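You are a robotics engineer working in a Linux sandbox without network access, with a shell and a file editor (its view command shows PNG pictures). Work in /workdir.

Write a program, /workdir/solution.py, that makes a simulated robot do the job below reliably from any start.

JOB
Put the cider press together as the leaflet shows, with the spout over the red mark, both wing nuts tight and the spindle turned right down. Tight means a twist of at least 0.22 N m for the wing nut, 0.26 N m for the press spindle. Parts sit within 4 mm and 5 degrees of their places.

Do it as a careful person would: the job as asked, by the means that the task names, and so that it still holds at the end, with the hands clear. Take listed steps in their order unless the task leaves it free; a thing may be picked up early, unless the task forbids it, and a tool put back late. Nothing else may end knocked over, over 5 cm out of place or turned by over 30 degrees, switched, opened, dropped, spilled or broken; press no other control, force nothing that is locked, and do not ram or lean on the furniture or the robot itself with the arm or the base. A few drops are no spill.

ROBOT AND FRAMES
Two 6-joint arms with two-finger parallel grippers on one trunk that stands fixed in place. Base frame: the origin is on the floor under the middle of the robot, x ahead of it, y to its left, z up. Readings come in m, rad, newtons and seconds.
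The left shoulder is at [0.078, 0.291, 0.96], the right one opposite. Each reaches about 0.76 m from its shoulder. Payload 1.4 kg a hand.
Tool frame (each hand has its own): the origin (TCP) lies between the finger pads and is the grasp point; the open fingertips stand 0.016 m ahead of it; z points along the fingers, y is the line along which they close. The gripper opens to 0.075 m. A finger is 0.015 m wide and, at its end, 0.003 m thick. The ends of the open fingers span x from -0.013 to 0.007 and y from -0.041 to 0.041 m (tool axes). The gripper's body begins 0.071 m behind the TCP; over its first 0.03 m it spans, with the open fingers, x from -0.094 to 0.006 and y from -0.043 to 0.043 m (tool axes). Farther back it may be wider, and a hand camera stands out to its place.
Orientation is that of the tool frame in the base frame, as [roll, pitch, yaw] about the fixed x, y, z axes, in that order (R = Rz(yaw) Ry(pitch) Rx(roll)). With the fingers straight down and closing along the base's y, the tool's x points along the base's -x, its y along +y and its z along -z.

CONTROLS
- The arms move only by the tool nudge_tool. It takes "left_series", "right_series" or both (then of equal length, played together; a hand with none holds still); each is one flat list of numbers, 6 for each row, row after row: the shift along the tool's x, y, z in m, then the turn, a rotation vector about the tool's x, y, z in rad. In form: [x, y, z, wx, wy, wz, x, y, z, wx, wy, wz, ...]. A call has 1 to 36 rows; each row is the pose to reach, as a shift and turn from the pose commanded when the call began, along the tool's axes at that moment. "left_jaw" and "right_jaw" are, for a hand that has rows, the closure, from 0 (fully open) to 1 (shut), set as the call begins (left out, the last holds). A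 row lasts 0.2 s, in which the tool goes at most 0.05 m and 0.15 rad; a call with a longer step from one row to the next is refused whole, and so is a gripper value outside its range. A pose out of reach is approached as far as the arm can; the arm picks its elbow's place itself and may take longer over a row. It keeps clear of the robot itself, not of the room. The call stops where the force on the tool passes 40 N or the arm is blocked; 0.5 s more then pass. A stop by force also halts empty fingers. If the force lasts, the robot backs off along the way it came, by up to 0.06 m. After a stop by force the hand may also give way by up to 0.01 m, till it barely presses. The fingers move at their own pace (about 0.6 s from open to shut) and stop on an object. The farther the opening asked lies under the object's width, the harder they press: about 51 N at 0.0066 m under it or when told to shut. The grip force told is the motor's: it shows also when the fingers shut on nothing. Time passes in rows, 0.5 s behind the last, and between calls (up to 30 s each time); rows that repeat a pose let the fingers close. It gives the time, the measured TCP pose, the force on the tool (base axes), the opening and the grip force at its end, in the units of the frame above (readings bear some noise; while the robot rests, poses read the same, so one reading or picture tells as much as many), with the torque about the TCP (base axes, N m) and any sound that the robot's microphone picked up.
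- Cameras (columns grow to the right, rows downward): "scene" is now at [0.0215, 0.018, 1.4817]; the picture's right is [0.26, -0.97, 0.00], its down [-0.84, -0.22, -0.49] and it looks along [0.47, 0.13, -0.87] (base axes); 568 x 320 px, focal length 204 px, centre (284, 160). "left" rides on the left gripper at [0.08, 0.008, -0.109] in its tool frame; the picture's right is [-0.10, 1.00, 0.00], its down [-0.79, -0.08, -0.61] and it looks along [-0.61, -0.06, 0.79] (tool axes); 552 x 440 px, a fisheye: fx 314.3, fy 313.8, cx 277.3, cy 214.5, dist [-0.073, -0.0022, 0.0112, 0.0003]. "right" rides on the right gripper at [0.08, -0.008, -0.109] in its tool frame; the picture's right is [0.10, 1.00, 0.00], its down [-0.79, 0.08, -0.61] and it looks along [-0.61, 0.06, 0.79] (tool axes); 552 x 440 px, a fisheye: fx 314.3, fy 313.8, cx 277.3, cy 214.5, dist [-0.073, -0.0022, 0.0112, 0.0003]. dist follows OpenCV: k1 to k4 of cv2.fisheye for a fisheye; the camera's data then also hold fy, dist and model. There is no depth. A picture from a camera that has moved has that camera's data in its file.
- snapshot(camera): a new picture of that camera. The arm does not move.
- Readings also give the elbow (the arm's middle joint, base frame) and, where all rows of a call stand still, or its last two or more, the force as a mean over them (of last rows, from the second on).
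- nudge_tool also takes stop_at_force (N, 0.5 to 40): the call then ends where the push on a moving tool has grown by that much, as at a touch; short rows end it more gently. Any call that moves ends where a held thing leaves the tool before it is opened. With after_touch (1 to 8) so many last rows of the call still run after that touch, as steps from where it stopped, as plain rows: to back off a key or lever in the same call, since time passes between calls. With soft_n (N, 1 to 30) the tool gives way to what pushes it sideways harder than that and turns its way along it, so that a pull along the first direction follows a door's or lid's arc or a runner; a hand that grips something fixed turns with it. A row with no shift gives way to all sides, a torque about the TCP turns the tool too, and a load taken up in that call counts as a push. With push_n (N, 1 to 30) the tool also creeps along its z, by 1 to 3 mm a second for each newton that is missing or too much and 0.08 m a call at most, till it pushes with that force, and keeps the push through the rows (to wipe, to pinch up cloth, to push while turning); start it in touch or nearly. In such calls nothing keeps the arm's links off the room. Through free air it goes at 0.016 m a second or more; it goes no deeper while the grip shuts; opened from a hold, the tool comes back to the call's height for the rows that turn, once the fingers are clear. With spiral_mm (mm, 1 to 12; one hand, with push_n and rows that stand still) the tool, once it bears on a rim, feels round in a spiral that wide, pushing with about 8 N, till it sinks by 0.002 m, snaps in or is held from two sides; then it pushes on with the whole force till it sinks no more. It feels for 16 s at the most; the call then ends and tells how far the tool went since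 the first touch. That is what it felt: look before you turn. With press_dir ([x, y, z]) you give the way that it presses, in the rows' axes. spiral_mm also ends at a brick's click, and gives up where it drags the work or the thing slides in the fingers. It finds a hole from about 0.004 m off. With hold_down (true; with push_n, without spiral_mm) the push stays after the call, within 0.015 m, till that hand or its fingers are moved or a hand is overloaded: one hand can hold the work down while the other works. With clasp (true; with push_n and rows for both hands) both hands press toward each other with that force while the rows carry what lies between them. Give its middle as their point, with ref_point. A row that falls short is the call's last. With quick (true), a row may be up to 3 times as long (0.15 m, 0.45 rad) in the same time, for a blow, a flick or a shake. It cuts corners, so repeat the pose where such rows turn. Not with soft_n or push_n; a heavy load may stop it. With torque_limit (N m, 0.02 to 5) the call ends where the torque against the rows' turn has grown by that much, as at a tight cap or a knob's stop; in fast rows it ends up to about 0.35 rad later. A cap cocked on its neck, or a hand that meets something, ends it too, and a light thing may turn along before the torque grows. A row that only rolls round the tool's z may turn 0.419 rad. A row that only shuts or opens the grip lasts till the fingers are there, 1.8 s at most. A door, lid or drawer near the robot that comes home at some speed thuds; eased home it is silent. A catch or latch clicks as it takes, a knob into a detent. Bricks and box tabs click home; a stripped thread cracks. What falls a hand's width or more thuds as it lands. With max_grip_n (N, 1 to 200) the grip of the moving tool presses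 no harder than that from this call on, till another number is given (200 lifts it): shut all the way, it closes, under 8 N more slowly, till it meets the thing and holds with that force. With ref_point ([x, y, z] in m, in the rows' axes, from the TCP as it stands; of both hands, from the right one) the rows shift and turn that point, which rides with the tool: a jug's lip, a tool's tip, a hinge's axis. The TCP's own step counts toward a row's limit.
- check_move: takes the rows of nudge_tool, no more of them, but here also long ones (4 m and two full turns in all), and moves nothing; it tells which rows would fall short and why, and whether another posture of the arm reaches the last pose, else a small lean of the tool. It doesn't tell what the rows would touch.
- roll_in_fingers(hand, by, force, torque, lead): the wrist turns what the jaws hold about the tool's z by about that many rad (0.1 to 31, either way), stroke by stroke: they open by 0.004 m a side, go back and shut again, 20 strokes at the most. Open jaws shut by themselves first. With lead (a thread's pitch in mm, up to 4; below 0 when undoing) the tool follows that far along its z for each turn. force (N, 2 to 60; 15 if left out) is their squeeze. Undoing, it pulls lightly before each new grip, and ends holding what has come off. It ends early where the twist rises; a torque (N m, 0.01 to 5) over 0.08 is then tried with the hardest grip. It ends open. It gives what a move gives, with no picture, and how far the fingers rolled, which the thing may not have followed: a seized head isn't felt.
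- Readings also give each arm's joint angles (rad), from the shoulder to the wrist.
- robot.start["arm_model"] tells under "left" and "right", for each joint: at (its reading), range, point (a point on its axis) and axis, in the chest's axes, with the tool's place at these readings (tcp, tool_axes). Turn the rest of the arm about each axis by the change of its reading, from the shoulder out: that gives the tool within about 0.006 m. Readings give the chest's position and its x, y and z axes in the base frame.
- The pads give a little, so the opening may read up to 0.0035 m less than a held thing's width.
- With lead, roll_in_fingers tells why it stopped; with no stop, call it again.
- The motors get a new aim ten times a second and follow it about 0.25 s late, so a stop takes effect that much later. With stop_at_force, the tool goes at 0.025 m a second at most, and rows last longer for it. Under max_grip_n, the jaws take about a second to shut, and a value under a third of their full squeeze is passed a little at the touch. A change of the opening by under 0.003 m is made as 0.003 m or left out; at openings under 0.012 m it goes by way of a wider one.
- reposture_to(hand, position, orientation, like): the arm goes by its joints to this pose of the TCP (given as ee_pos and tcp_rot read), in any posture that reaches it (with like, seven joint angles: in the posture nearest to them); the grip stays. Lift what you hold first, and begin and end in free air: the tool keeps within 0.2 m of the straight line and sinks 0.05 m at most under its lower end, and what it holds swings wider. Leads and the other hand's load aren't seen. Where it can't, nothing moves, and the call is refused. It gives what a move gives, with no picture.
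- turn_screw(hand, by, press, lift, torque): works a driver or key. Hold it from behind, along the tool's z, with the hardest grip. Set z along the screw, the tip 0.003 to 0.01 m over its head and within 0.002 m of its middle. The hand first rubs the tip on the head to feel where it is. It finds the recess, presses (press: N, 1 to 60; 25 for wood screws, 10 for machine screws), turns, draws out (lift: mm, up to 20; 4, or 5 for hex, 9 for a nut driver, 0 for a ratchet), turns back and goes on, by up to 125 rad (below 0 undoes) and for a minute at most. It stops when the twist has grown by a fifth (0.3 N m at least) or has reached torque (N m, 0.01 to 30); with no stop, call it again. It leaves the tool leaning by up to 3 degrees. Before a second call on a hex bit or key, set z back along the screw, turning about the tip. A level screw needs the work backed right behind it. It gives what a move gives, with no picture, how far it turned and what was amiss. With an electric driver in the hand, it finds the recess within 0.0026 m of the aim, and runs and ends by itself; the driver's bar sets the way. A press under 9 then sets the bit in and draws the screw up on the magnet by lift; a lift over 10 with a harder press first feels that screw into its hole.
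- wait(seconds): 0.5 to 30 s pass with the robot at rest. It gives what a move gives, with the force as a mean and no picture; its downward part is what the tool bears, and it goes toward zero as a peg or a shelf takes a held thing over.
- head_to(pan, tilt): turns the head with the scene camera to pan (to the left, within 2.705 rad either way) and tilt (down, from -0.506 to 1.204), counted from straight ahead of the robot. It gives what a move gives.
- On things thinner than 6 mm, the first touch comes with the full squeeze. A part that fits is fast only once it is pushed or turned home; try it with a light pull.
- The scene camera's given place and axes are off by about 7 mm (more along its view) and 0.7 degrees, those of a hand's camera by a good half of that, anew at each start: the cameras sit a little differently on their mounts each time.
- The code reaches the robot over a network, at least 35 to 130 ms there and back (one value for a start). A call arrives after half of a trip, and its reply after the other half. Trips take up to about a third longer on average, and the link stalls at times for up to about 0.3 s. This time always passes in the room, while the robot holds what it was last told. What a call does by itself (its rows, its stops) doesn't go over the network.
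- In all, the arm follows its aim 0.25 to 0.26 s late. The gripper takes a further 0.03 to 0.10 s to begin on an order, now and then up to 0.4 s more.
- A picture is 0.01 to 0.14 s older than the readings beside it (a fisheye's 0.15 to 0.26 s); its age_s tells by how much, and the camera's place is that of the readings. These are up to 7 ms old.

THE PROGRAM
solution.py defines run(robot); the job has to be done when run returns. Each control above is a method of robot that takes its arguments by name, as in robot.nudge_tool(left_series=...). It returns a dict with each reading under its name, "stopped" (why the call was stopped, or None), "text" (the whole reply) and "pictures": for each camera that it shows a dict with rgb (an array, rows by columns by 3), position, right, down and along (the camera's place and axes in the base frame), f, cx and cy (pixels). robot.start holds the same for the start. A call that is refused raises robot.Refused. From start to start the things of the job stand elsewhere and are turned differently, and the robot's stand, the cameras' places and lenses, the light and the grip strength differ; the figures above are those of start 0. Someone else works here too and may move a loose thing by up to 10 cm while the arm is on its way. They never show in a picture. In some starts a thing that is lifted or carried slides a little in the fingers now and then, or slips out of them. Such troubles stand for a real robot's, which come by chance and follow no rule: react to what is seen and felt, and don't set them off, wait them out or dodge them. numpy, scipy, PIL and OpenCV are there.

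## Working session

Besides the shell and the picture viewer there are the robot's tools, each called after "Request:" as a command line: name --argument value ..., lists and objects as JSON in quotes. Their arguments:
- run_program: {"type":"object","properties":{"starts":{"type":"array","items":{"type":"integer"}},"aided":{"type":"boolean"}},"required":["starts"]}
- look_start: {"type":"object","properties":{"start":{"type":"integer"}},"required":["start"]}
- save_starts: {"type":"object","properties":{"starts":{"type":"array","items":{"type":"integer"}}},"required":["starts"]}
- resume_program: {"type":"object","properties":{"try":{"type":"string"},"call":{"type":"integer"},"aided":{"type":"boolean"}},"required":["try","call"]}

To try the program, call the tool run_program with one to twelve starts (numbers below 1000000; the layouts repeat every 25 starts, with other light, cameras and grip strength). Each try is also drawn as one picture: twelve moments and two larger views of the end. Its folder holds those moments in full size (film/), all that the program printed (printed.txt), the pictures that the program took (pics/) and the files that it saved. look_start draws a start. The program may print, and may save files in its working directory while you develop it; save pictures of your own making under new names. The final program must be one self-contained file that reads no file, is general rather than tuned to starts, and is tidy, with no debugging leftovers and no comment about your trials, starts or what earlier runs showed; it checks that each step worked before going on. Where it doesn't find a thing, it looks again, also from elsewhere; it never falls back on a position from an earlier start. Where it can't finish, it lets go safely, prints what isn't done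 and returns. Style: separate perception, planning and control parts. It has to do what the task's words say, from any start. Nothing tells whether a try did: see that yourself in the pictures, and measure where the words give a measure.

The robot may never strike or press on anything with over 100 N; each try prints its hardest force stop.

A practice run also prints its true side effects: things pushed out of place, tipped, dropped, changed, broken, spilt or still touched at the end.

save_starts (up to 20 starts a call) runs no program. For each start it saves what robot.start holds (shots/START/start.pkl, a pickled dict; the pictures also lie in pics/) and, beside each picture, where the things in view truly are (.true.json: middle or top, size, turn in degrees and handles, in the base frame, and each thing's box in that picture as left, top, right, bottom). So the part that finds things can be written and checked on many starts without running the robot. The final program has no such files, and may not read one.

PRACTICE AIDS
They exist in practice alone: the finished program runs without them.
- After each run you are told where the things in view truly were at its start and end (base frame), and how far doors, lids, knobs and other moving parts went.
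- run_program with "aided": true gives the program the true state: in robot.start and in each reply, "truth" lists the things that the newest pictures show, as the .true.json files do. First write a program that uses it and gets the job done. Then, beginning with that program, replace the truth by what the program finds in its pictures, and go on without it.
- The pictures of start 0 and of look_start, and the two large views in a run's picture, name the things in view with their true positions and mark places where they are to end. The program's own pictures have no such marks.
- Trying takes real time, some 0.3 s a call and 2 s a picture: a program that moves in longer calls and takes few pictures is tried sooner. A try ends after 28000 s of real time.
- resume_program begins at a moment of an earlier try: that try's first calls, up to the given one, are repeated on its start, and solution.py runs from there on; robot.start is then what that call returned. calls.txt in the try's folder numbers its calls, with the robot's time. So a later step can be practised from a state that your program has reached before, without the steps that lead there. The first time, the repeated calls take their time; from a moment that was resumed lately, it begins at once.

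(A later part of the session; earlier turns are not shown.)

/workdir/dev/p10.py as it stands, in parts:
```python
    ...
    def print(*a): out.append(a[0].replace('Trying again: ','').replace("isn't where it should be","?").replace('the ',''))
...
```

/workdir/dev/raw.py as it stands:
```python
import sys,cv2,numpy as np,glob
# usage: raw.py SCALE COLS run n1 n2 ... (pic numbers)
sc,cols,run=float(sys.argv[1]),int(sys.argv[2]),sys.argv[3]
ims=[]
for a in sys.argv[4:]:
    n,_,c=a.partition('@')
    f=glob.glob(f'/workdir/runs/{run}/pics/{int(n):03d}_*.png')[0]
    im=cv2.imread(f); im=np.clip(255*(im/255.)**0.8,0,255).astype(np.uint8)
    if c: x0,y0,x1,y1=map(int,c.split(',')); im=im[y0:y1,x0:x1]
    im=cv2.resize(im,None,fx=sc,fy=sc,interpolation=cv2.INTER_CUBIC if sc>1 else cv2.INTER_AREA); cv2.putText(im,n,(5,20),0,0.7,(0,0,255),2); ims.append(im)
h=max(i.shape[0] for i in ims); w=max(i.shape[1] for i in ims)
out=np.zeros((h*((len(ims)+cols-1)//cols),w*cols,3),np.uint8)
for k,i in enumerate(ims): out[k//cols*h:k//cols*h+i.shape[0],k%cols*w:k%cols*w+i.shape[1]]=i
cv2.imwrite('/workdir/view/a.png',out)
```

View /workdir/runs/039_start270/film.png

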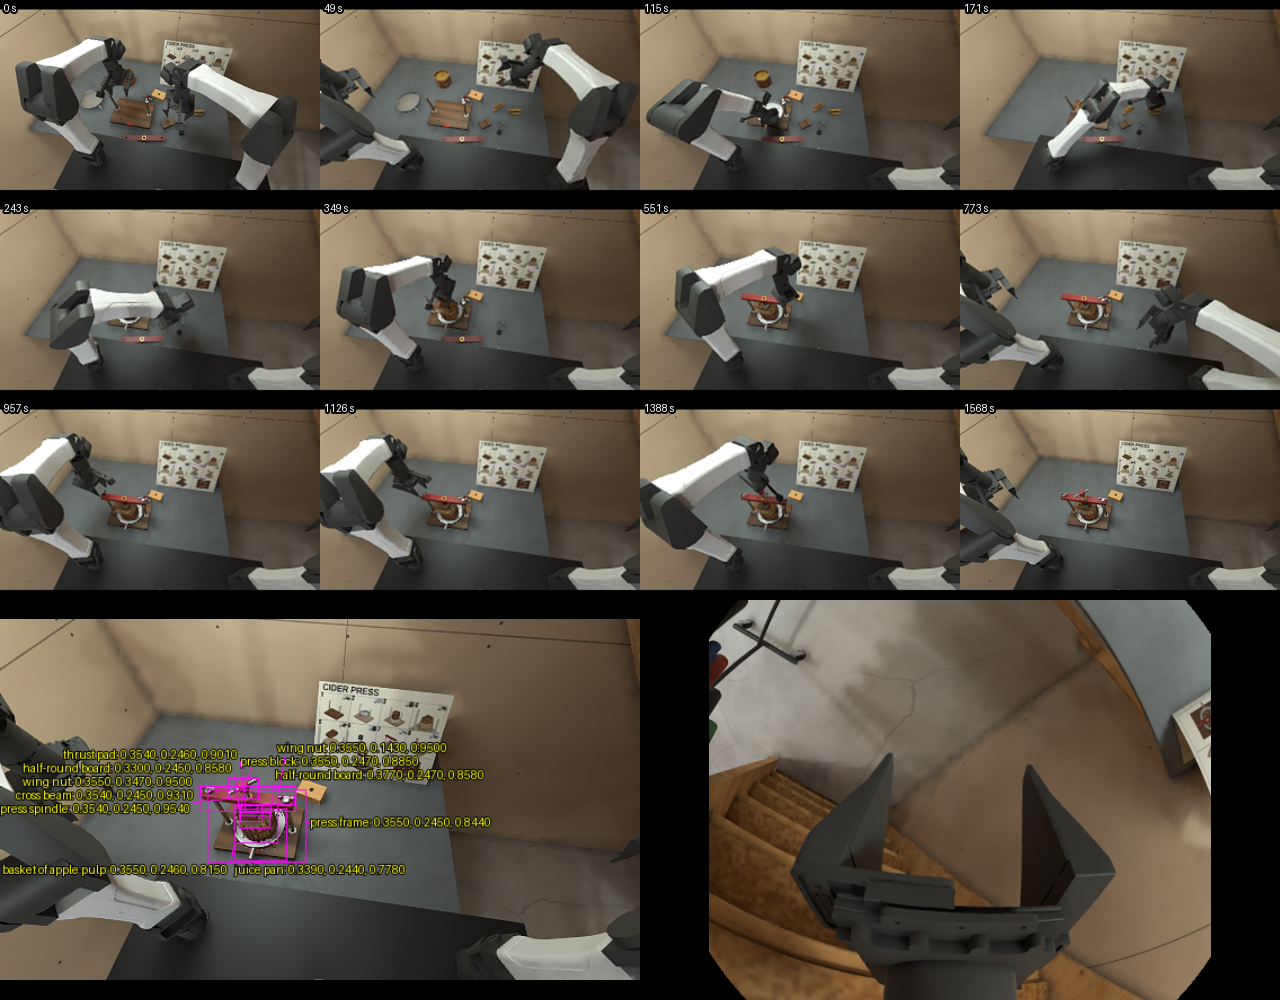

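```bash
cd /workdir && python3 - <<'E'
import glob,os
run='runs/039_start270'
pics=sorted(os.path.basename(f) for f in glob.glob(run+'/pics/*.png'))
snaps=[l.split() for l in open(run+'/calls.txt') if 'snapshot' in l]
print(len(pics),len(snaps)); print(pics[:6])
off=len(pics)-len(snaps)
print([(p[:-4],s[1]) for p,s in zip(pics[off:],snaps) if 690<float(s[1])<960])
E
```

```text
186 183
['000_left.png', '000_right.png', '000_scene.png', '003_left.png', '006_left.png', '007_right.png']
[('385_left', '690.7'), ('393_left', '712.6'), ('401_left', '733.1'), ('408_left', '744.1'), ('416_right', '763.3'), ('419_right', '768.8'), ('422_right', '773.3'), ('424_right', '778.1'), ('427_right', '784.7'), ('429_right', '788.7'), ('431_right', '793.8'), ('434_right', '800.4'), ('436_right', '803.7'), ('438_right', '808.9'), ('442_right', '815.0'), ('444_right', '819.2'), ('446_right', '823.5'), ('449_right', '832.2'), ('451_right', '836.5'), ('453_right', '841.3'), ('456_right', '847.6'), ('458_right', '851.4'), ('460_right', '856.7'), ('464_right', '860.8'), ('468_right', '866.7'), ('470_right', '869.8'), ('476_right', '878.7'), ('479_left', '891.1'), ('482_left', '894.8'), ('486_left', '900.6'), ('489_left', '908.0'), ('493_left', '912.8'), ('497_left', '917.7'), ('499_left', '919.8'), ('501_left', '922.1'), ('503_left', '926.7'), ('507_left', '937.0'), ('515_left', '957.5')]
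```

```bash
cd /workdir && python dev/raw.py 0.6 5 039_start270 416 419 422 424 427 429 431 434 436 438 442 444 446 449 451 453 456 458 460 464 468 470 476 479 482
```

```text
(no output)
```

View /workdir/view/a.png

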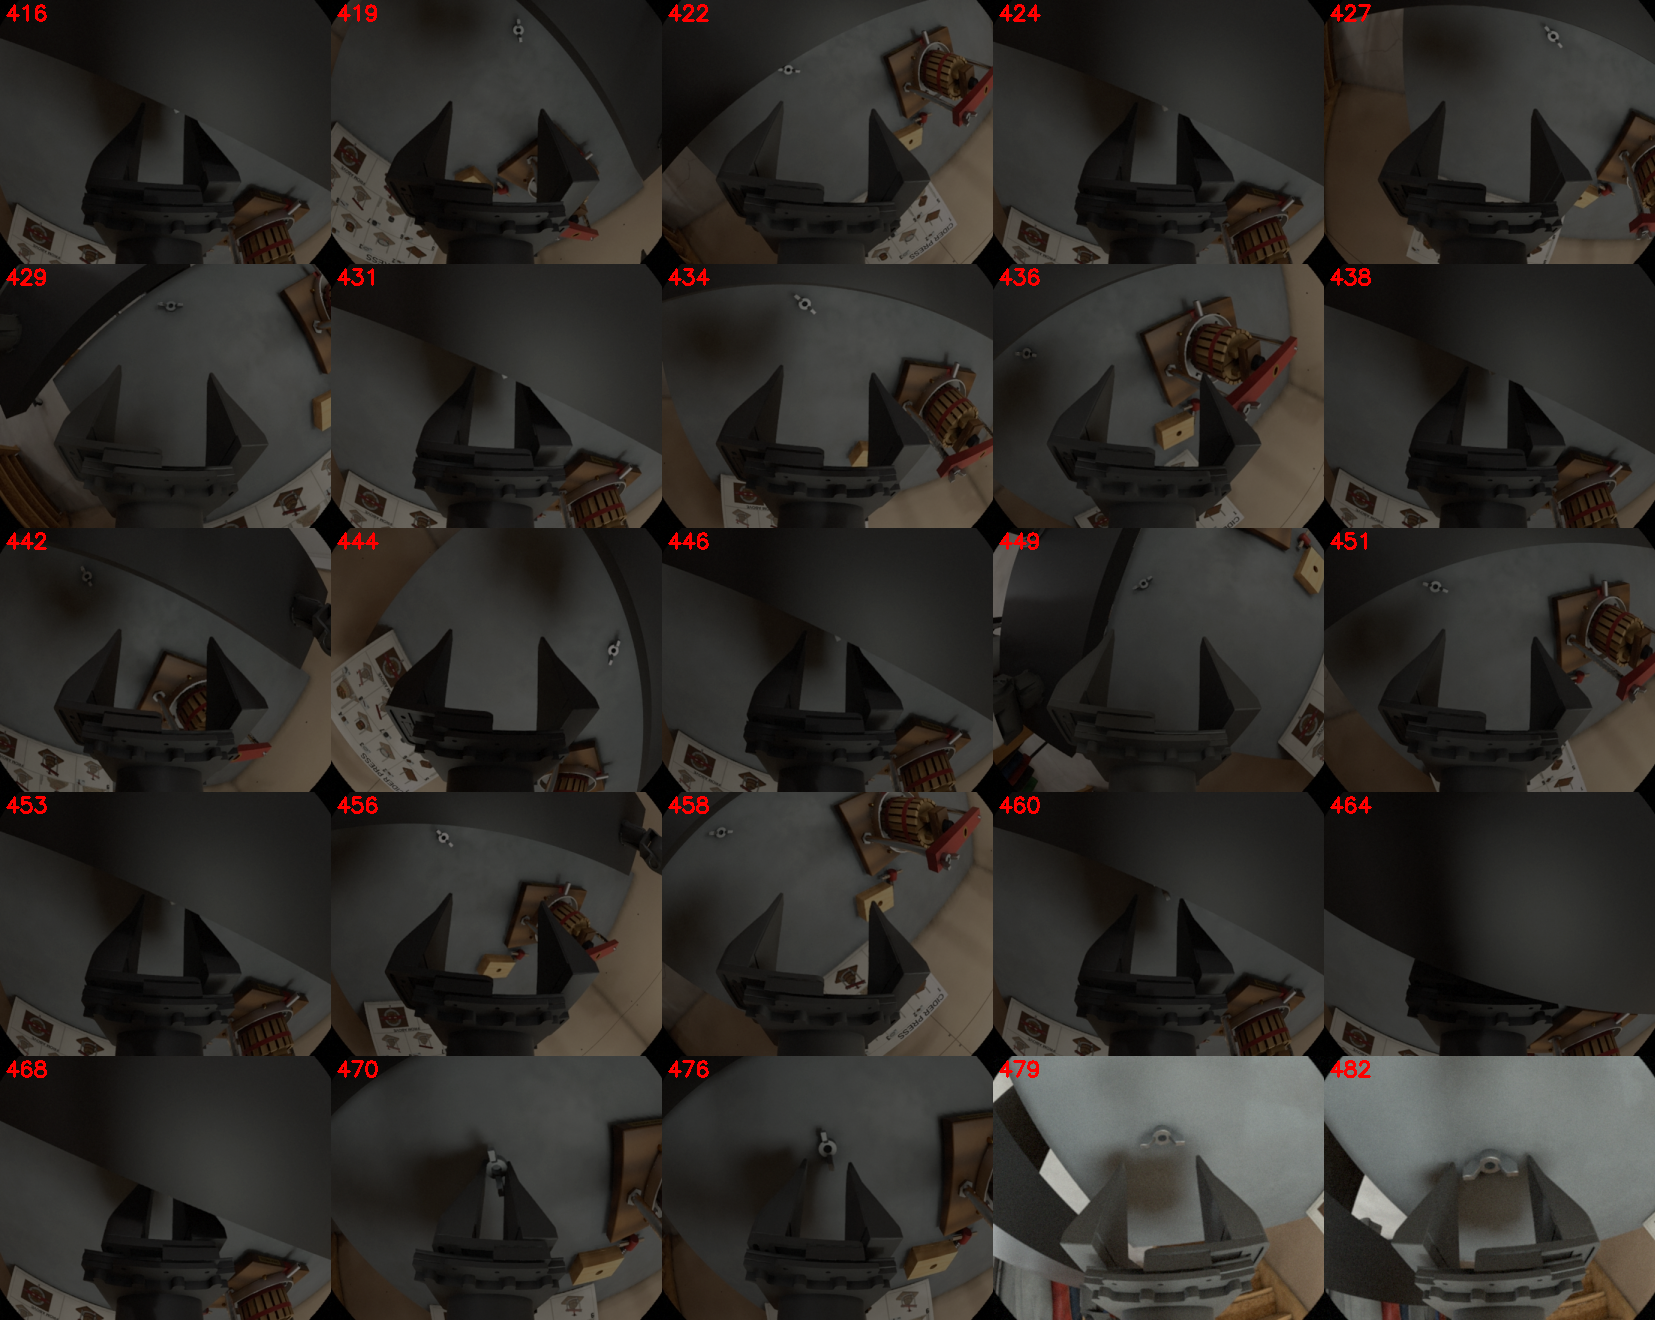

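```bash
cd /workdir && sed -n 1,420p src/30_planning.py
```

```text
# ======================================================================== planning

Grasp = namedtuple("Grasp", "pose width opening cost")      # the pose is the tool's, in the part's axes
Move = namedtuple("Move", "side grasp goal final")
Haul = namedtuple("Haul", "side grasp way")                 # the way is a series of motions from where the part lies
HOVER = 0.015                                               # how far above its way in a carried part arrives
LIFT = 0.03                                                 # how far a part is raised before it is carried
HOP = 0.048                                                 # how far a hauled part is raised to pass over others
GOOD = 3.0                                                  # a move that costs less is taken at once
STEP = 10 * DEG                                             # strokes are planned in such steps
LEANS = np.r_[-65:-10:5, -10:10:2.5, 10:36:5] * DEG          # how the hand may lean at a screw
CLEAR = 0.02                                                # how far the fingers rise to get clear of a screw
BACK = 0.04                                                 # how far the hand comes and goes along its fingers
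CREEP = 2.2 * DEG                                           # the block is laid so far clockwise, as it creeps back
HIGH = 1.06                                                 # at this height the hand is above everything
VERGE = 0.06                                                # parts are best laid this far from the table's edge
YARD = (0.24, -0.3), (0.6, 0.5)                             # the corners of the area in which parts are laid aside
WALL = 0.675                                                # the room is known to be free up to this y


def select(grasps, index):
    return Grasp(*(np.asarray(field)[index] for field in grasps))


def hand_room(shape, tools, opening):
    """How far the hand is from a shape, for tool poses in the shape's axes."""
    centres = apply(tools, HAND_BALLS[:, :3] + np.multiply.outer(np.multiply.outer(opening, HAND_BALLS[:, 4]), EY))
    return (shape.distance(centres.reshape(-1, 3)).reshape(centres.shape[:-1]) - HAND_BALLS[:, 3]).min(-1)


def shuts_freely(shape, grasps):
    """Whether the pads' long edges, with some play, stay clear of the shape's wider parts."""
    edge = np.linspace(PAD_CORNERS[:2], PAD_CORNERS[1:3], 8).reshape(-1, 3) - 0.0035 * EX
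    points = apply(grasps.pose @ shift(y=np.outer((-1, 1), grasps.width / 2 + 0.002)), edge)
    return (shape.distance(points.reshape(-1, 3)) > 0).reshape(points.shape[:-1]).all((0, 2))


@functools.cache
def pinches_of(kind):
    """One grasp for each pinch and each way round of the fingers, with the TCP at the pinch."""
    found = []
    for (point, axis, width, cost), sign in itertools.product(PINCHES[kind], (1, -1)):
        y, z = sign * axis, EX if abs(axis[2]) > 0.5 else EZ
        found.append((pose(np.stack([np.cross(y, z), y, z], 1), point), width, width, cost))
    return Grasp(*map(np.array, zip(*found)))


def varied(pinches, swing, depth, gape, tilt=0.0, twist=0.0):
    """Grasps that come from that side, end that far behind the pinch, open that much wider, and are that much askew."""
    skew = np.hypot(tilt, twist)
    tools = pinches.pose @ turn(EY, swing) @ turn(EX, tilt) @ turn(EZ, twist) @ shift(0.0005, 0, -depth)
    return Grasp(tools, pinches.width, np.minimum(pinches.width + gape + 0.03 * skew, OPEN),
                 pinches.cost + 50 * depth + 40 * (0.016 - gape) + 2 * skew)


@functools.cache
def grasps_of(kind, below=LOOSE):
    """The grasps at a kind's better pinches, from every side. For fitting it, the camera has to look down on it."""
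    pinches, shape = pinches_of(kind), SHAPES[kind]
    index, swing, depth = map(np.array, zip(*itertools.product(
        np.flatnonzero(pinches.cost < below), np.arange(48) * np.pi / 24, (0.012, 0.0095, 0.007, 0.003))))
    grasps = varied(select(pinches, index), swing, depth, 0.016)
    for back, gape, room in ((0, 0.002, -0.0005), (0, 0.016, 0.0015), (0.01, 0.016, 0.0015), (0.02, 0.016, 0.0015)):
        grasps = select(grasps, hand_room(shape, grasps.pose @ shift(z=-back), grasps.width + gape) > room)
    eye_over_top = apply(grasps.pose, [EYE])[:, 0, 2] - 2 * shape.middle[2]
    grasps = grasps._replace(cost=grasps.cost + 30 * np.maximum(0.058 - eye_over_top, 0) * (kind == "nut"))
    return select(grasps, (eye_over_top > 0.018) | (below > LOOSE))


def fingertips(lean, low, bearing):
    """The tool leaning about y, with the pads' lowest corner at that height and the part that bears on the z axis."""
    T = turn(EY, np.pi + lean)
    rim = apply(T, np.linspace(PAD_CORNERS[:-1], PAD_CORNERS[1:], 60).reshape(-1, 3))
    chord = rim[rim[:, 2] < rim[:, 2].min() + bearing, 0]
    return shift(-(chord.min() + chord.max()) / 2, 0, low - rim[:, 2].min()) @ T


@functools.cache
def twists_of(kind):
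    """All grasps by which a screw can be turned."""
    return Grasp(*map(np.array, zip(*[
        (turn(EZ, yaw + flip) @ fingertips(lean, low, bearing), width, width + 0.016,
         abs(wrap(yaw, np.pi / 2)) - 20 * width)
        for yaw, low, bearing, width in THREADS[kind].twists for flip in (0, np.pi) for lean in LEANS])))


def plumb(T):
    return upright(*T[:3, 3], yaw_of(T))


def level_move(A, B):
    """The level shift and the turn about the vertical that lead from one pose toward another."""
    return upright(*B[:2, 3], A[2, 3], yaw_of(B)) @ inv(plumb(A))


def screwed(kind, angle):
    """The motion of a screw that is turned clockwise by that angle, in its own axes."""
    return shift(z=-THREADS[kind].pitch * np.asarray(angle) / (2 * np.pi)) @ turn(EZ, -angle)


def seats(world, body, creep=CREEP):
    """The poses that a part may have in the press, and from how far above them its way is narrow."""
    frame = world["frame"].pose

    def on(base, height, count):
        return upright(*base[:2, 3], TABLE + height, yaw_of(frame) + np.arange(count) * 2 * np.pi / count)

    twins = [other.pose for other in world.all(body.kind) if other.fitted and other is not body]
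    floor = BASE_TOP + PAN_FLOOR
    if body.kind == "pan":
        return on(frame, BASE_TOP, 1), 0.008
    if body.kind == "basket":
        return on(frame, floor, 20), 0.008
    if body.kind == "board":
        poses = on((frame + world["basket"].pose) / 2, floor + PULP, 2) @ shift(y=0.0004)
        return (poses[gap(poses, twins[0])[1] > np.pi / 2] if twins else poses), BASKET_TOP - PULP
    if body.kind == "block":
        return on(frame, floor + PULP + BOARD_TOP, 2) @ turn(EZ, -creep), 0.0
    if body.kind == "pad":
        return on((frame + world["block"].pose) / 2, floor + PULP + BOARD_TOP + RECESS, 24), BLOCK_TOP - RECESS
    if body.kind == "beam":
        return on(frame, SHOULDER, 2), ROD_TOP - SHOULDER
    if body.kind == "spindle":
        return on(world["beam"].pose, SHOULDER + BEAM_TOP - 0.004, 24), 0.004
    rods = [frame @ shift(x) for x in (-ROD_X, ROD_X)]
    return np.vstack([on(rod, ROD_TOP - 0.001, 24) for rod in rods
                      if all(norm((rod - twin)[:2, 3]) > 0.05 for twin in twins)]), 0.001


def nearest_seat(world, body, creep=0.0):
    """The seat that the body is nearest to; one that may have any yaw has the body's."""
    poses = seats(world, body, creep)[0]
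    distance, angle = gap(poses, body.pose)
    seat = poses[(distance + 0.01 * angle).argmin()]
    return upright(*seat[:3, 3], yaw_of(body.pose)) if len(poses) > 2 else seat


def held_as(body, grasp, count=1):
    """The grasp as the body now sits in the hand, as a list."""
    return Grasp(*(np.array([field] * count) for field in grasp._replace(pose=inv(body.pose))))


class Planner:
    """Finds grasps, resting places and free ways, from what the world model holds."""

    def __init__(self, world):
        self.world = world
        self.rng = np.random.default_rng(0)
        self.shunned = []       # tool poses at which a step went wrong

    @contextlib.contextmanager
    def at_turn_of(self, body):
        """Makes the world look as it will when all the parts before this one are in the press."""
        parts = self.world.parts()
        earlier = {other: other.pose for other in parts[:parts.index(body)] if not other.fitted}
        try:
            for other in earlier:
                other.pose, other.fitted = seats(self.world, other)[0][0], True
            yield
        finally:
            for other, T in earlier.items():
                other.pose, other.fitted = T, False

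    # ---- room

    def room(self, X, without=(), side=None, sight=0.08, floor=TABLE):
        """How far each point is from the table, the things, the robot and the other arm; exact up to sight."""
        flat = X.reshape(-1, 3)
        unseen = max([2 * body.shape.middle[2] for body in self.world.bodies if body.pose is None], default=0)
        least = np.minimum(flat[:, 2] - floor - unseen, WALL - flat[:, 1])
        sight = np.broadcast_to(sight, X.shape[:-1]).ravel()
        for body in self.world.known():
            if body not in without:
                T = self.world.place_of(body)
                near = norm(flat - apply(T, body.shape.middle)) < body.shape.radius + sight
                if near.any():
                    least[near] = np.minimum(least[near], body.shape.distance(apply(inv(T), flat[near])))
        for other in set(self.world.arms) - {side} if side else ():
            centres, sizes, _ = self.world.arms[other].balls(self.world.joints[other], OPEN)
            for centre, size in zip(centres[sizes > 0.025], sizes[sizes > 0.025]):
                least = np.minimum(least, norm(flat - centre) - size - 0.07)
        return least.reshape(X.shape[:-1])

    def clearance(self, side, q, opening, load=None):
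        """How much room the arm has at these joint angles, with the body that it may hold."""
        centres, radii, tool = self.world.arms[side].balls(q, opening)
        radii = radii + 0.03 * norm(centres - tool[..., None, :3, 3])
        least = (self.room(centres, [load], side, radii + 0.02) - radii).min(-1)
        if load:
            least = np.minimum(least, self.room(apply(tool @ load.pose, load.shape.bulk), [load], side, 0.02).min(-1))
        return least

    def hemmed(self, side, opening):
        """Whether the fingers would meet something if they went to that opening where they are."""
        openings = np.linspace(self.world.openings[side], opening, 8)
        room = self.clearance(side, np.tile(self.world.joints[side], (len(openings), 1)), openings)
        return room.min() < min(room[0] - 0.0005, 0.001)

    def way_out(self, side):
        """The shift by which the hand leaves a thing: back along the fingers, or straight up if that is freer."""
        tool = self.world.tool(side)
        ways = np.array([-BACK * tool[:3, 2], LIFT * EZ])
        ease = self.judge(side, pose(p=ways[:, None] * [[0.5], [1]]) @ tool, self.world.openings[side], [])[0]
        return ways[np.minimum(ease + [0.3, 0], 1).argmax()]

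    def body_room(self, body, poses):
        """How far the body would be from the other things at each of the poses."""
        points = apply(poses, body.shape.bulk)
        points[..., 2] = np.maximum(points[..., 2], TABLE + 0.012)
        return self.room(points, [body], sight=0.04, floor=0.0).min(-1)

    def judge(self, side, stations, opening, without):
        """For each series of tool poses: how many times the room that it needs the arm has, and what they cost."""
        opening, half = np.broadcast_to(opening, len(stations)), len(stations) // 2
        if stations.size > 80000:
            return np.hstack([self.judge(side, stations[part], opening[part], without) for part in np.s_[:half, half:]])
        arm, (ease, cost) = self.world.arms[side], np.full((2, len(stations)), [[-np.inf], [np.inf]])
        left = np.flatnonzero(stations[:, 0, 2, 2] < 0.1)
        for count in (1, None):
            left = left[arm.ideal_joints(stations[left, :count])[1].min(1) > -0.04] if len(left) else left
        if len(left):
            q, margin = arm.joints(stations[left], 1)
            reached = margin.min(1) > 0.01
            left, q, margin = left[reached], q[reached], margin.min(1)[reached]
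        if len(left):
            centres, radii, tools = arm.balls(q, opening[left, None])
            needed = 0.0007 + 0.05 * np.maximum(norm(centres - tools[..., None, :3, 3]) - 0.02, 0)
            free = ((self.room(centres, without, None, radii + 0.03) - radii) / needed).min((1, 2))
            sight_line = np.multiply.outer((0.2, 0.35, 0.5, 0.65), self.world.mounts[side][:3, 3])
            blind = self.room(apply(tools, sight_line), without, None, 0.01).min((1, 2)) < 0.006
            ease[left] = np.minimum(free, margin / 0.06)
            lean = np.pi - tilt_of(tools[:, 0])
            cost[left] = 1 / np.clip(free, 0.1, 5) + 0.03 / margin + 0.4 * lean ** 2 + 3 * blind
            for T in self.shunned:
                distance, angle = gap(tools[:, 0], T)
                cost[left] += (distance < 0.07) & (angle < 0.4)
        return ease, cost

    def rate(self, side, stations, opening, without, least_ease=1.0):
        """The cost of each series of tool poses; infinite where one is out of reach or touches something."""
        ease, cost = self.judge(side, stations, opening, without)
        return np.where(ease > least_ease, cost, np.inf)

    # ---- views

    def sight(self, field, cameras, X, hidden=False):
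        """How well a hand's camera, with that field of view, sees each point from each of the poses."""
        local = apply(inv(cameras), X)
        steep = np.maximum(cameras[:, 2, 3:] - X[:, 2], 0) / norm(local)
        quality = field.shows(field.project(local)) * np.minimum(0.33 / norm(local), 1) ** 2 * steep
        for row, camera in zip(quality, cameras) if hidden else ():
            for body in self.world.known():
                if body.sure:
                    back, open_to_view = inv(self.world.place_of(body)), np.flatnonzero(row)
                    row[open_to_view] *= ~body.shape.hides(apply(back, camera[:3, 3]), apply(back, X[open_to_view]))
        return quality

    def viewpoint(self, side, field, X, weights, taken, lowest):
        """The worth, side and tool pose of the best view of the points, away from the camera places taken."""
        arm = self.world.arms[side]
        q = self.rng.uniform([-1.1, -0.6, 0.5, -0.8, 0.9, -1.9], [1.0, 1.1, 2.5, 1.4, 2.2, 1.9], (4000, 6))
        tools = arm.true_chain(q)[-1]
        cameras = tools @ self.world.mounts[side]
        good = (tools[:, 2, 3] > lowest) & (tools[:, 2, 3] < 1.12) & (cameras[:, 2, 2] < -0.3) & (tools[:, 0, 3] > 0.2)
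        for place in taken:
            good &= norm(cameras[:, :3, 3] - place) > 0.1
        good = np.flatnonzero(good)
        good = good[self.clearance(side, q[good], OPEN) > 0.018]
        good = good[np.argsort(-self.sight(field, cameras[good], X) @ weights)[:25]]
        worth = self.sight(field, cameras[good], X, hidden=True) @ weights
        return (worth.max(), side, tools[good[worth.argmax()]]) if len(good) else (-1, side, None)

    # ---- grasps and moves

    def rate_grasps(self, side, body, grasps, poses, rise=LIFT, least_ease=1.0):
        """For each pose of the body and each grasp, the cost of taking it up there or of setting it down."""
        tools = (poses[:, None] @ grasps.pose).reshape(-1, 4, 4)
        stations = np.stack([tools, shift(z=rise) @ tools, tools @ shift(z=-BACK / 2), tools @ shift(z=-BACK)], 1)
        cost = self.rate(side, stations, np.tile(grasps.opening, len(poses)), [body], least_ease)
        return cost.reshape(len(poses), len(grasps.pose))

    def shortlist(self, grasps, cost, count):
        """Good grasps, spread over all that work, and their costs."""
        order = np.argsort(cost + self.rng.uniform(0, 0.7, len(cost)))[:count]
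        order = order[np.isfinite(cost[order])]
        return select(grasps, order), cost[order]

    def best_move(self, body, picks, poses, rise):
        """The cheapest way to bring the body to each of the poses: its cost, and the move."""
        costs, moves = np.full(len(poses), np.inf), [None] * len(poses)
        for side, (grasps, cost) in picks.items():
            total = cost + self.rate_grasps(side, body, grasps, poses, rise)
            for i in np.flatnonzero(total.min(1, initial=np.inf) < costs):
                costs[i], moves[i] = total[i].min(), Move(side, select(grasps, total[i].argmin()), poses[i], False)
        return costs, moves

    def inset(self, body, poses):
        """How far the body would lie within that part of the table which is surely there."""
        points = apply(poses, body.shape.bulk)[..., :2]
        return -np.max([(points @ edge[:2]).max(-1) + edge[2] for edge in self.world.table()], 0)

    def free_spots(self, body, count, area=YARD, lies=None):
        """Poses in which the body would lie clear of everything; first those far from things and from the verge."""
        if lies is None:
            lies = (lies_of if fallen(body.kind, self.world.place_of(body)) else usual_lies_of)(body.kind)
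        lies = np.vstack([lies, lies[tipped(lies) & (body.kind != "board")] @ turn(EZ, np.pi)])
        x, y, yaw = self.rng.uniform([*area[0], -np.pi], [*area[1], np.pi], (3000, 3)).T
        poses = upright(x, y, TABLE, yaw) @ self.rng.choice(lies, len(x))
        poses = poses[self.inset(body, poses) > 0]
        free = np.minimum(self.body_room(body, poses), 0.04)
        merit = free + 0.4 * np.minimum(self.inset(body, poses), VERGE) - self.rng.uniform(0, 0.015, len(free))
        order = np.argsort(-merit)
        return poses[order[free[order] > 0.012][:count]]

    def higher_lies(self, body, count):
        """Free poses in which a fallen body is more nearly upright, to fall the rest of the way; the best first."""
        angles = RIGHTS_ITSELF[body.kind] * np.array([0, 0.55, 0.8, 1, np.inf])
        lies = np.vstack([lies_of(body.kind, angle)[1:] for angle in angles])
        spots = self.free_spots(body, count, YARD, lies[tilt_of(lies) < tilt_of(body.pose) - 0.6])
        drops = self.rng.choice([0, 0.012], len(spots))
        return (shift(z=drops) @ spots)[np.argsort(tilt_of(spots) + 40 * drops)]

    def prospects(self, body, spots):
        """For each spot, the cost of taking the body on from there; if nothing will do, the handier spots cost less."""
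        with self.at_turn_of(body):
            grasps, (goals, entry) = grasps_of(body.kind), seats(self.world, body)
            if body.fallen:
                grasps, goals = grasps_of(body.kind, WEAK), np.vstack([goals, self.higher_lies(body, 30)])
                grasps = select(grasps, hand_room(TABLE_TOP, body.pose @ grasps.pose, grasps.opening) > 0)
            few = select(grasps, self.rng.permutation(len(grasps.cost))[:12000 // len(goals)])
            placing = {side: self.rate_grasps(side, body, few, goals, entry + HOVER).min(0) for side in self.world.arms}
            onward = {side: self.shortlist(few, cost + few.cost, 60) for side, cost in placing.items()}
            cost = self.best_move(body, onward, spots, LIFT)[0]
            if cost.min() > 2 * GOOD and not body.fallen:
                anyhow = dict.fromkeys(self.world.arms, self.shortlist(few, few.cost + GOOD, 150))
                cost = np.minimum(cost, self.best_move(body, anyhow, spots, LIFT)[0])
        reach = np.min([norm(apply(spots, body.shape.middle)[:, 0] - arm.base) for arm in self.world.arms.values()], 0)
        cost = np.minimum(cost, 20 * (1 + np.abs(reach - 0.5 * body.fallen)))
        return cost + 50 * np.maximum(VERGE - self.inset(body, spots), 0)

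    def picks(self, body, grasps, rise=LIFT):
        """For each hand, the cost of taking the body up by each of the grasps."""
        return {side: self.rate_grasps(side, body, grasps, body.pose[None], rise)[0] + grasps.cost
                for side in self.world.arms}

    def transfer(self, body):
        """The body's next move: straight to a seat, or to a spot from which it gets there; None if there is none."""
        grasps, (goals, entry) = grasps_of(body.kind), seats(self.world, body)
        here = self.picks(body, grasps, entry + HOVER if body.fitted else LIFT)
        picks = {side: self.shortlist(grasps, cost, 4000 // len(goals)) for side, cost in here.items()}
        costs, moves = self.best_move(body, picks, goals, entry + HOVER)
        best, move = costs.min(), moves[costs.argmin()]
        move = move and move._replace(final=True)
        if best < GOOD or not np.isfinite(list(here.values())).any():
            return move
        spots = self.free_spots(body, 200)
        picks = {side: self.shortlist(grasps, cost, 60) for side, cost in here.items()}
        first, moves = self.best_move(body, picks, spots, LIFT)
        usable = np.flatnonzero(np.isfinite(first))
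        total = 0.3 * first[usable] + self.prospects(body, spots[usable]) + 0.5 if len(usable) else [np.inf]
        return moves[usable[np.argmin(total)]] if np.min(total) < best else move

    def righting(self, body):
        """The move that leaves a fallen body most nearly upright; None if there is none."""
        grasps, spots = grasps_of(body.kind, WEAK), self.higher_lies(body, 400)
        picks = {side: self.shortlist(grasps, cost, 50) for side, cost in self.picks(body, grasps).items()}
        costs, moves = self.best_move(body, picks, spots, LIFT)
        return moves[np.argmin(costs + np.linspace(0, 8, len(spots)))] if len(spots) else None

    def handle(self, body):
        """The move that shifts a part in the press back into its seat; None if there is none."""
        grasps = grasps_of(body.kind, WEAK)
        picks, seat = self.picks(body, grasps, 0.003), nearest_seat(self.world, body, CREEP)
        least, side, index = min((cost.min(), side, cost.argmin()) for side, cost in picks.items())
        return Move(side, select(grasps, index), seat, True) if least < np.inf else None

    def best_place(self, body, grasp, poses, rise):
        """Which of the poses suits the body as it now sits in the hand; None if the hand gets it to none."""
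        cost = self.rate_grasps(body.hand, body, held_as(body, grasp), poses, rise, 0.2)[:, 0]
        cost += 0.3 * gap(poses, self.world.place_of(body))[1]
        if body.kind in THREADS:
            cost -= 0.3 * self.runs(body.hand, body, held_as(body, grasp, len(poses)), poses, np.pi / 2)[0]
        return cost.argmin() if np.isfinite(cost).any() else None

    def resting_place(self, body, grasp, wanted):
        """Where the held body can be let go: at a wanted spot, a roomy one, any free one, about here, or over one."""
        here = self.world.place_of(body)[:2, 3] + np.array([[-0.05], [0.05]])
        choices = (shift(z=height) @ self.free_spots(body, count, area)
                   for height in (0, 0.016, 0.035) for count, area in ((300, YARD), (3000, YARD), (3000, here)))
        for spots in itertools.chain([] if wanted is None else [wanted[None]], choices):
            index = self.best_place(body, grasp, shift(z=0.004) @ spots, LIFT)      # the fingertips may graze the table
            if index is not None:
                return spots[index]
        raise Trouble(f"no place to put the {body.kind} down")

    # ---- hauls: short ways in a loose grasp, for things that lie badly

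    def loose_grasps(self, side, body, least_ease):
        """Grasps, askew ones too, into which the hand comes down from straight above; the best first."""
        pinches, arm, count = pinches_of(body.kind), self.world.arms[side], 80000
        low, high = np.array([(-4, 0.003, 0.009, -0.4, -0.4), (4, 0.013, 0.016, 0.4, 0.4)])
        index, draws = self.rng.integers(len(pinches.cost), size=count), self.rng.uniform(low, high, (count, 5))
        draws[:, 3:] *= self.rng.random((count, 1))
        tools = body.pose @ varied(select(pinches, index), *draws.T).pose
        best = np.flatnonzero((tools[:, 2, 2] < -0.3) & (arm.ideal_joints(tools)[1] > 0))[:2500]
        for scatter in (0, 0.1, 0.04, 0.02):
            index, draws = index[best], draws[best]
            draws = np.clip(draws + scatter * self.rng.normal(0, [1.2, 0.02, 0.02, 0.8, 0.8], draws.shape), low, high)
            grasps = varied(select(pinches, index), *draws.T)
            if not len(index):
                return grasps
            descent = shift(z=np.linspace(0, LIFT, 5)) @ (body.pose @ grasps.pose)[:, None]
            ease, cost = self.judge(side, descent, grasps.opening, [])
            ease = np.minimum(ease, 2 + hand_room(body.shape, grasps.pose, grasps.opening - 0.006) / 0.0005)
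            square = varied(select(pinches, index), *draws.T[:3])
            ease[~shuts_freely(body.shape, square)] = -np.inf
            shove = np.maximum(-self.body_room(body, body.pose @ grasps.pose @ inv(square.pose)), 0)
            order = np.argsort(0.3 * np.minimum(cost + grasps.cost, 20) - np.minimum(ease, 2) + 80 * shove)
```

```bash
cd /workdir && sed -n 150,440p src/20_perception.py
```

```text
        a, b, c = profile[i, k], profile[i, k + 1], profile[i, k + 2]
        offset = steps[k + 1] + 0.25 * (a - c) / np.minimum(a - 2 * b + c, -1e-9)
        return pixels, normal, np.where(clear[i, k] > 0, offset, 0), clear[i, k]

    def support(self, M):
        """The share of the outline that lies on edges of the picture; none if the telltale is missing."""
        if len(self) < 8 or (self.telltale is not None and self.match(M, 3)[3][self.telltale].mean() < 0.4):
            return 0.0
        _, _, offset, weight = self.match(M, 1.5)
        return float((weight * np.exp(-0.5 * (offset / 0.7) ** 2)).mean())

    def normal_equations(self, M, reach):
        """Information matrix and vector for a twist of the shape in its own axes."""
        pixels, normal, offset, weight = self.match(M, reach)
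        nudged = self.picture.project(apply(M, self.X[None] + 1e-5 * np.eye(3)[:, None]))
        slope = ((nudged - pixels) * normal).sum(-1).T / 1e-5
        J = np.hstack([slope, np.cross(self.X, slope)])
        weight = weight / (1 + (offset / (0.4 * reach)) ** 2) ** 2 / 1.2 ** 2
        H, g = J.T @ (J * weight[:, None]), J.T @ (weight * offset)
        view = apply(M, self.shape.middle) @ M[:3, :3]
        bias = np.diag([(0.0006 * norm(view)) ** 2] * 3 + [(0.0008 * norm(view) / self.shape.radius) ** 2] * 3)
        bias[:3, :3] += np.outer(view, view) * (0.0008 * norm(view) / self.shape.radius) ** 2
        about = adjoint(pose(p=self.shape.middle))
        damping = np.linalg.inv(np.eye(6) + H @ about @ bias @ about.T)
        return damping @ H, damping @ g

    def refine(self, M, covariance, reaches=(4, 3, 2, 1.5)):
        """The pose near M that fits the picture best, moving only as the covariance allows."""
        root, moved = matrix_root(covariance), np.zeros(6)
        for reach in reaches if len(self) >= 8 else ():
            H, g = self.normal_equations(M @ from_twist(root @ moved), reach)
            moved += np.linalg.solve(np.eye(6) + root.T @ H @ root, root.T @ g - moved)
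        return M @ from_twist(root @ moved)


def search_twists(picture, X, tangent, M, covariance, keep=4, draws=3000):
    """Tries random twists of edge samples that have the pose M; returns the few that meet the most edges."""
    thin = max(1, len(X) // 120)
    X, tangent = X[::thin], tangent[::thin]
    _, normal = picture.normals(apply(M, X), tangent @ M[:3, :3].T)
    rng, root = np.random.default_rng(0), matrix_root(covariance)

    def score(draws, soft):
        pixels = picture.project(apply(M @ from_twist(draws @ root.T), X))
        strength = picture.strength(pixels, normal[None], soft) * picture.shows(pixels)
        return (strength / (strength + 0.03)).mean(1) - 0.003 * (draws ** 2).sum(1)

    tried = 1.2 * rng.standard_normal((draws, 6)) * np.minimum(np.arange(draws) / 100, 1)[:, None]
    best = tried[np.argsort(-score(tried, True))[:3 * keep]]
    for scale, soft in ((0.25, True), (0.1, False)):
        near = best[:, None] + scale * rng.standard_normal((80, 6)) * (np.arange(80) > 0)[:, None]
        scores = score(near.reshape(-1, 6), soft).reshape(len(best), -1)
        best = near[np.arange(len(best)), scores.argmax(1)][np.argsort(-scores.max(1))]
    return best[:keep] @ root.T


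def sweep(picture, shape, lie, area, count=150):
    """Lays the upper edges of a shape over every place and yaw in an area. Returns the best poses and their scores."""
    cell, above = int(shape.radius / CELL / 35) + 1, apply(inv(lie), 10 * EZ)
    X, tangent = shape.edges(above)
    X, tangent, seen = apply(lie, X), tangent @ lie[:3, :3].T, ~shape.hides(above, X)
    X, tangent = (v[seen & (np.abs(tangent[:, 2]) < 0.5)] for v in (X, tangent))
    few = np.unique((X / max(shape.radius / 10, CELL)).round(), axis=0, return_index=True)[1][:250]
    X, heading, step, margin = X[few], np.arctan2(tangent[few, 1], tangent[few, 0]), cell * CELL, 36
    area = area + margin * step * np.array([[-1], [1]])
    maps = [picture.edge_maps(area, TABLE + 2 * CELL * round(z / (2 * CELL)), cell) for z in X[:, 2]]
    rows, columns = np.array(maps[0][0].shape) - 2 * margin
    best, yaws = np.zeros((2, rows, columns), np.uint16)
    for yaw in range(0, 360, 5):
        cells = (apply(turn(EZ, yaw * DEG), X)[:, :2] / step).round().astype(int) + margin
        total = np.zeros_like(best)
        for (i, j), level, direction in zip(cells, maps, ((heading / DEG + yaw) / 22.5).round().astype(int) % 8):
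            total += level[direction][i:i + rows, j:j + columns]
        yaws[total > best], best = yaw, np.maximum(total, best)
    peaks = np.argwhere(best >= cv2.dilate(best, np.ones((7, 7))))
    peaks = tuple(peaks[np.argsort(-1.0 * best[tuple(peaks.T)])[:count]].T)
    x, y = area[0][:, None] + (np.array(peaks) + margin) * step
    return upright(x, y, TABLE, yaws[peaks] * DEG) @ lie, best[peaks] / 255 / len(X)


def pixel_spread(picture, X, M, covariance):
    """How far, in pixels, the points may lie from where they are expected."""
    X = X[::max(1, len(X) // 20)]
    moved = picture.project(apply(M @ from_twist(matrix_root(covariance).T), X)) - picture.project(apply(M, X))
    return float(np.sqrt((moved ** 2).sum((0, 2)).mean()))


def find_mount(side, nominal, pictures):
    """Where the hand's camera truly sits on the gripper, from pictures of the open fingers."""
    M = inv(nominal)
    shape = finger_outline(side, nominal[:3, 3])
    outlines = [Outline(picture, shape, M) for picture in pictures]
    view = nominal[:3, 2]
    loose = np.diag([0.003 ** 2] * 3 + [0.0] * 3)
    loose[:3, :3] += 0.005 ** 2 * np.outer(view, view)
    fits = []
    for outline in outlines:
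        for twist in search_twists(outline.picture, outline.X, outline.tangent, M, loose, keep=3):
            fits.append(outline.refine(M @ from_twist(twist), loose))
    M = max(fits, key=lambda fit: sum(outline.support(fit) for outline in outlines))
    for reach in (2, 1.5, 1.5):
        H, g = map(sum, zip(*(outline.normal_equations(M, reach) for outline in outlines)))
        M = M @ pose(p=np.linalg.solve(H[:3, :3] + np.eye(3), g[:3]))
    return inv(M)


class Body:
    """A thing on the table or in a hand. While a hand holds it, its pose is given in that tool's axes."""

    def __init__(self, kind, block):
        self.kind, self.shape, self.block = kind, SHAPES[kind], block
        self.pose, self.hand, self.width = None, None, None     # the width is the one between the fingers
        self.support = None         # how well the last picture bore the pose out; None if it didn't show the thing
        self.fitted = kind == "frame"   # whether it is part of the press by now
        self.sure, self.misses = False, 0   # whether it has been found from two places, and how often that failed
        self.lies = usual_lies_of(kind)     # the lies in which it is looked for

    @property
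    def fallen(self):
        return fallen(self.kind, self.pose)

    @property
    def level_axes(self):
        """The base frame's axes at the middle of the thing, which lies at rest."""
        return pose(p=apply(self.pose, self.shape.middle))


def resting(lateral, yaw, height=0.0001, tilt=0.001):
    """The spread of the pose of a thing that stands on something."""
    return np.array([lateral, lateral, height, tilt, tilt, yaw])


class World:
    """One Kalman filter over the faults of the arms and of the head camera, and the poses of all things."""

    KINDS = ("frame", "leaflet", "pan", "basket", "beam", "rest", "board", "board", "block", "spindle", "pad",
             "nut", "nut", "platform")
    AGREES = 0.33

    def __init__(self):
        self.arms = {side: Kinematics(side) for side in ("left", "right")}
        self.mounts, self.joints, self.openings = {}, {}, {}
        self.head_fault, self.ground = np.eye(4), np.zeros((0, 2))
        n = len(Kinematics.FAULT_SPREAD)
        self.blocks = {"left": slice(0, n), "right": slice(n, 2 * n), "scene": slice(2 * n, 2 * n + 6)}
        self.bodies = [Body(kind, slice(2 * n + 6 * i, 2 * n + 6 * i + 6)) for i, kind in enumerate(self.KINDS, 1)]
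        self.covariance = np.diag(np.r_[Kinematics.FAULT_SPREAD, Kinematics.FAULT_SPREAD, 0.005, 0.005, 0.01,
                                        [0.01] * 3, np.zeros(6 * len(self.bodies))] ** 2)
        self["platform"].pose, self["platform"].sure = np.eye(4), True

    def all(self, kind):
        return [body for body in self.bodies if body.kind == kind]

    def __getitem__(self, kind):
        return self.all(kind)[0]

    def parts(self):
        return [body for kind in ORDER for body in self.all(kind)]

    def known(self):
        return [body for body in self.bodies if body.pose is not None]

    def tool(self, side):
        return self.arms[side].true_chain(self.joints[side])[-1]

    def load(self, side):
        return next((body for body in self.bodies if body.hand == side), None)

    def table(self):
        """The part of the table that is surely there, as half planes: what lies between the things on it."""
        points = np.vstack([self.ground] + [apply(body.pose, body.shape.bulk)[:, :2] for body in self.known()
                                            if not body.hand and body.kind != "platform"])
        hull = ConvexHull(points)
        self.ground = points[hull.vertices]
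        return hull.equations

    def place_of(self, body):
        return self.tool(body.hand) @ body.pose if body.hand else body.pose

    def put(self, body, T, spread=np.zeros(6), base=None):
        """Starts the body's pose anew from this one, which may hang on another body's."""
        body.pose, body.hand = T, None
        self.covariance[body.block] = self.covariance[:, body.block] = 0
        if base:
            A = adjoint(inv(T) @ base.pose)
            self.covariance[body.block] = A @ self.covariance[base.block]
            self.covariance[:, body.block] = self.covariance[:, base.block] @ A.T
        self.loosen(body, spread)

    def lay(self, body, T, spread, base=None):
        """Puts the body at rest. If it lies tipped, it may also have rolled."""
        self.put(body, T, spread, base)
        self.loosen(body, np.array([0, 0, 0, 0.02, 0, 0.15]) * tipped(T), np.eye(4))

    def loosen(self, body, spread, axes=None):
        """Adds to the spread of the body's pose: in level axes, or in others that are given in the body's own."""
        A = adjoint(inv(body.pose) @ body.level_axes if axes is None else axes)
        self.covariance[body.block, body.block] += A @ np.diag(np.square(spread)) @ A.T

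    def take(self, body, side, grasp):
        """The fingers have shut on the body, and so have centred and squared it between them."""
        miss = to_twist(inv(self.tool(side)) @ body.pose @ grasp.pose) * [1, 0, 1, 0, 1, 0]
        self.put(body, from_twist(miss) @ inv(grasp.pose), [0.0003] * 3 + [0.008] * 3)
        body.hand, body.width, body.fitted, body.lies = side, grasp.width, False, lies_of(body.kind)
        self.slide(body, 0.001, 0.03)

    def slide(self, body, distance, angle):
        """Allows for a held body's sliding along the pads. A thin wall can also cock between them."""
        cocking = angle if body.kind in VESSELS else 0.1 * angle
        pads = inv(body.pose) @ shift(z=0.008)
        self.loosen(body, [distance, 0.1 * distance, distance, cocking, angle, cocking], pads)

    def shake(self, body, lateral, yaw):
        """Allows for a level shift of the body; the parts of the press shift together."""
        slope = np.zeros((len(self.covariance), 6))
        for other in self.known():
            if other is body or (other.fitted and body.fitted):
                slope[other.block] = adjoint(inv(other.pose) @ body.level_axes)
        self.covariance += slope @ np.diag(resting(lateral, yaw, 0, 0) ** 2) @ slope.T

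    def jostle(self, lateral):
        """Allows for a shift of the press, and for one that large of each part that lies loose in it."""
        self.shake(self["frame"], 0.0007, 0.007)
        for body in self.known():
            if body.fitted and body.kind in STACK:
                yaw = 0.5 * lateral / body.shape.radius + 0.005 * (body.kind == "block")
                self.loosen(body, resting(lateral, yaw, 0, 0))

    def arm_moved(self, side, q, opening):
        """Takes new readings. Joints that have turned may have taken up their slack the other way."""
        if side in self.joints:
            kept = np.exp(-np.abs(q - self.joints[side]) / 0.02)
            slack = np.arange(len(self.covariance))[self.blocks[side]][Kinematics.SLACK]
            self.arms[side].faults[Kinematics.SLACK] *= kept
            self.covariance[slack] *= kept[:, None]
            self.covariance[:, slack] *= kept
            self.covariance[slack, slack] += (1 - kept ** 2) * Kinematics.FAULT_SPREAD[Kinematics.SLACK] ** 2
        self.joints[side], self.openings[side] = q, opening

    def camera(self, name, picture):
        """The camera's pose, and how its twist depends on the filter's state."""
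        slope = np.zeros((6, len(self.covariance)))
        if name == "scene":
            slope[:, self.blocks[name]] = np.eye(6)
            return picture.given @ self.head_fault, slope
        arm = self.arms[name]
        trials = arm.faults + 1e-6 * np.eye(len(arm.faults) + 1, len(arm.faults), -1)
        poses = arm.true_chain(self.joints[name], trials)[-1] @ self.mounts[name]
        slope[:, self.blocks[name]] = to_twist(inv(poses[0]) @ poses[1:]).T / 1e-6
        return poses[0], slope

    def expected(self, name, picture):
        """For each known body: its pose in the camera's axes, and how its twist depends on the filter's state."""
        C, camera_slope = self.camera(name, picture)
        result = {}
        for body in self.known():
            M = inv(self.mounts[name]) @ body.pose if body.hand == name else inv(C) @ self.place_of(body)
            slope = -adjoint(inv(M)) @ camera_slope * (body.hand != name)
            slope[:, body.block] += np.eye(6)
            result[body] = M, slope
        return result

    def _correct(self, step):
        for side, arm in self.arms.items():
            arm.faults = arm.faults + step[self.blocks[side]]
        self.head_fault = self.head_fault @ from_twist(step[self.blocks["scene"]])
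        for body in self.known():
            body.pose = body.pose @ from_twist(step[body.block])

    @staticmethod
    def _outline(picture, body, M, expected):
        others = [(other.shape, N) for other, (N, _) in expected.items() if other is not body]
        return Outline(picture, body.shape, M, others)

    def _best_fit(self, picture, body, expected):
        """The body's best pose in the picture within what the filter allows, with its outline and support."""
        M, slope = expected[body]
        covariance = slope @ self.covariance @ slope.T
        outline = self._outline(picture, body, M, expected)
        if len(outline) < 20:
            return M, outline, None
        spread = pixel_spread(picture, outline.X, M, covariance)
        twists = [np.zeros(6)]
        if spread > 1.2:
            draws = int(np.clip(150 * spread ** 2, 500, 12000))
            twists += list(search_twists(picture, outline.X, outline.tangent, M, covariance, draws=draws))
        fits = [outline.refine(M @ from_twist(twist), covariance, (3, 2, 1.5)) for twist in twists]
        M = max(fits, key=outline.support)
        if spread > 3:
            outline = self._outline(picture, body, M, expected)
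        M = outline.refine(M, covariance, (2, 1.5, 1.5))
```

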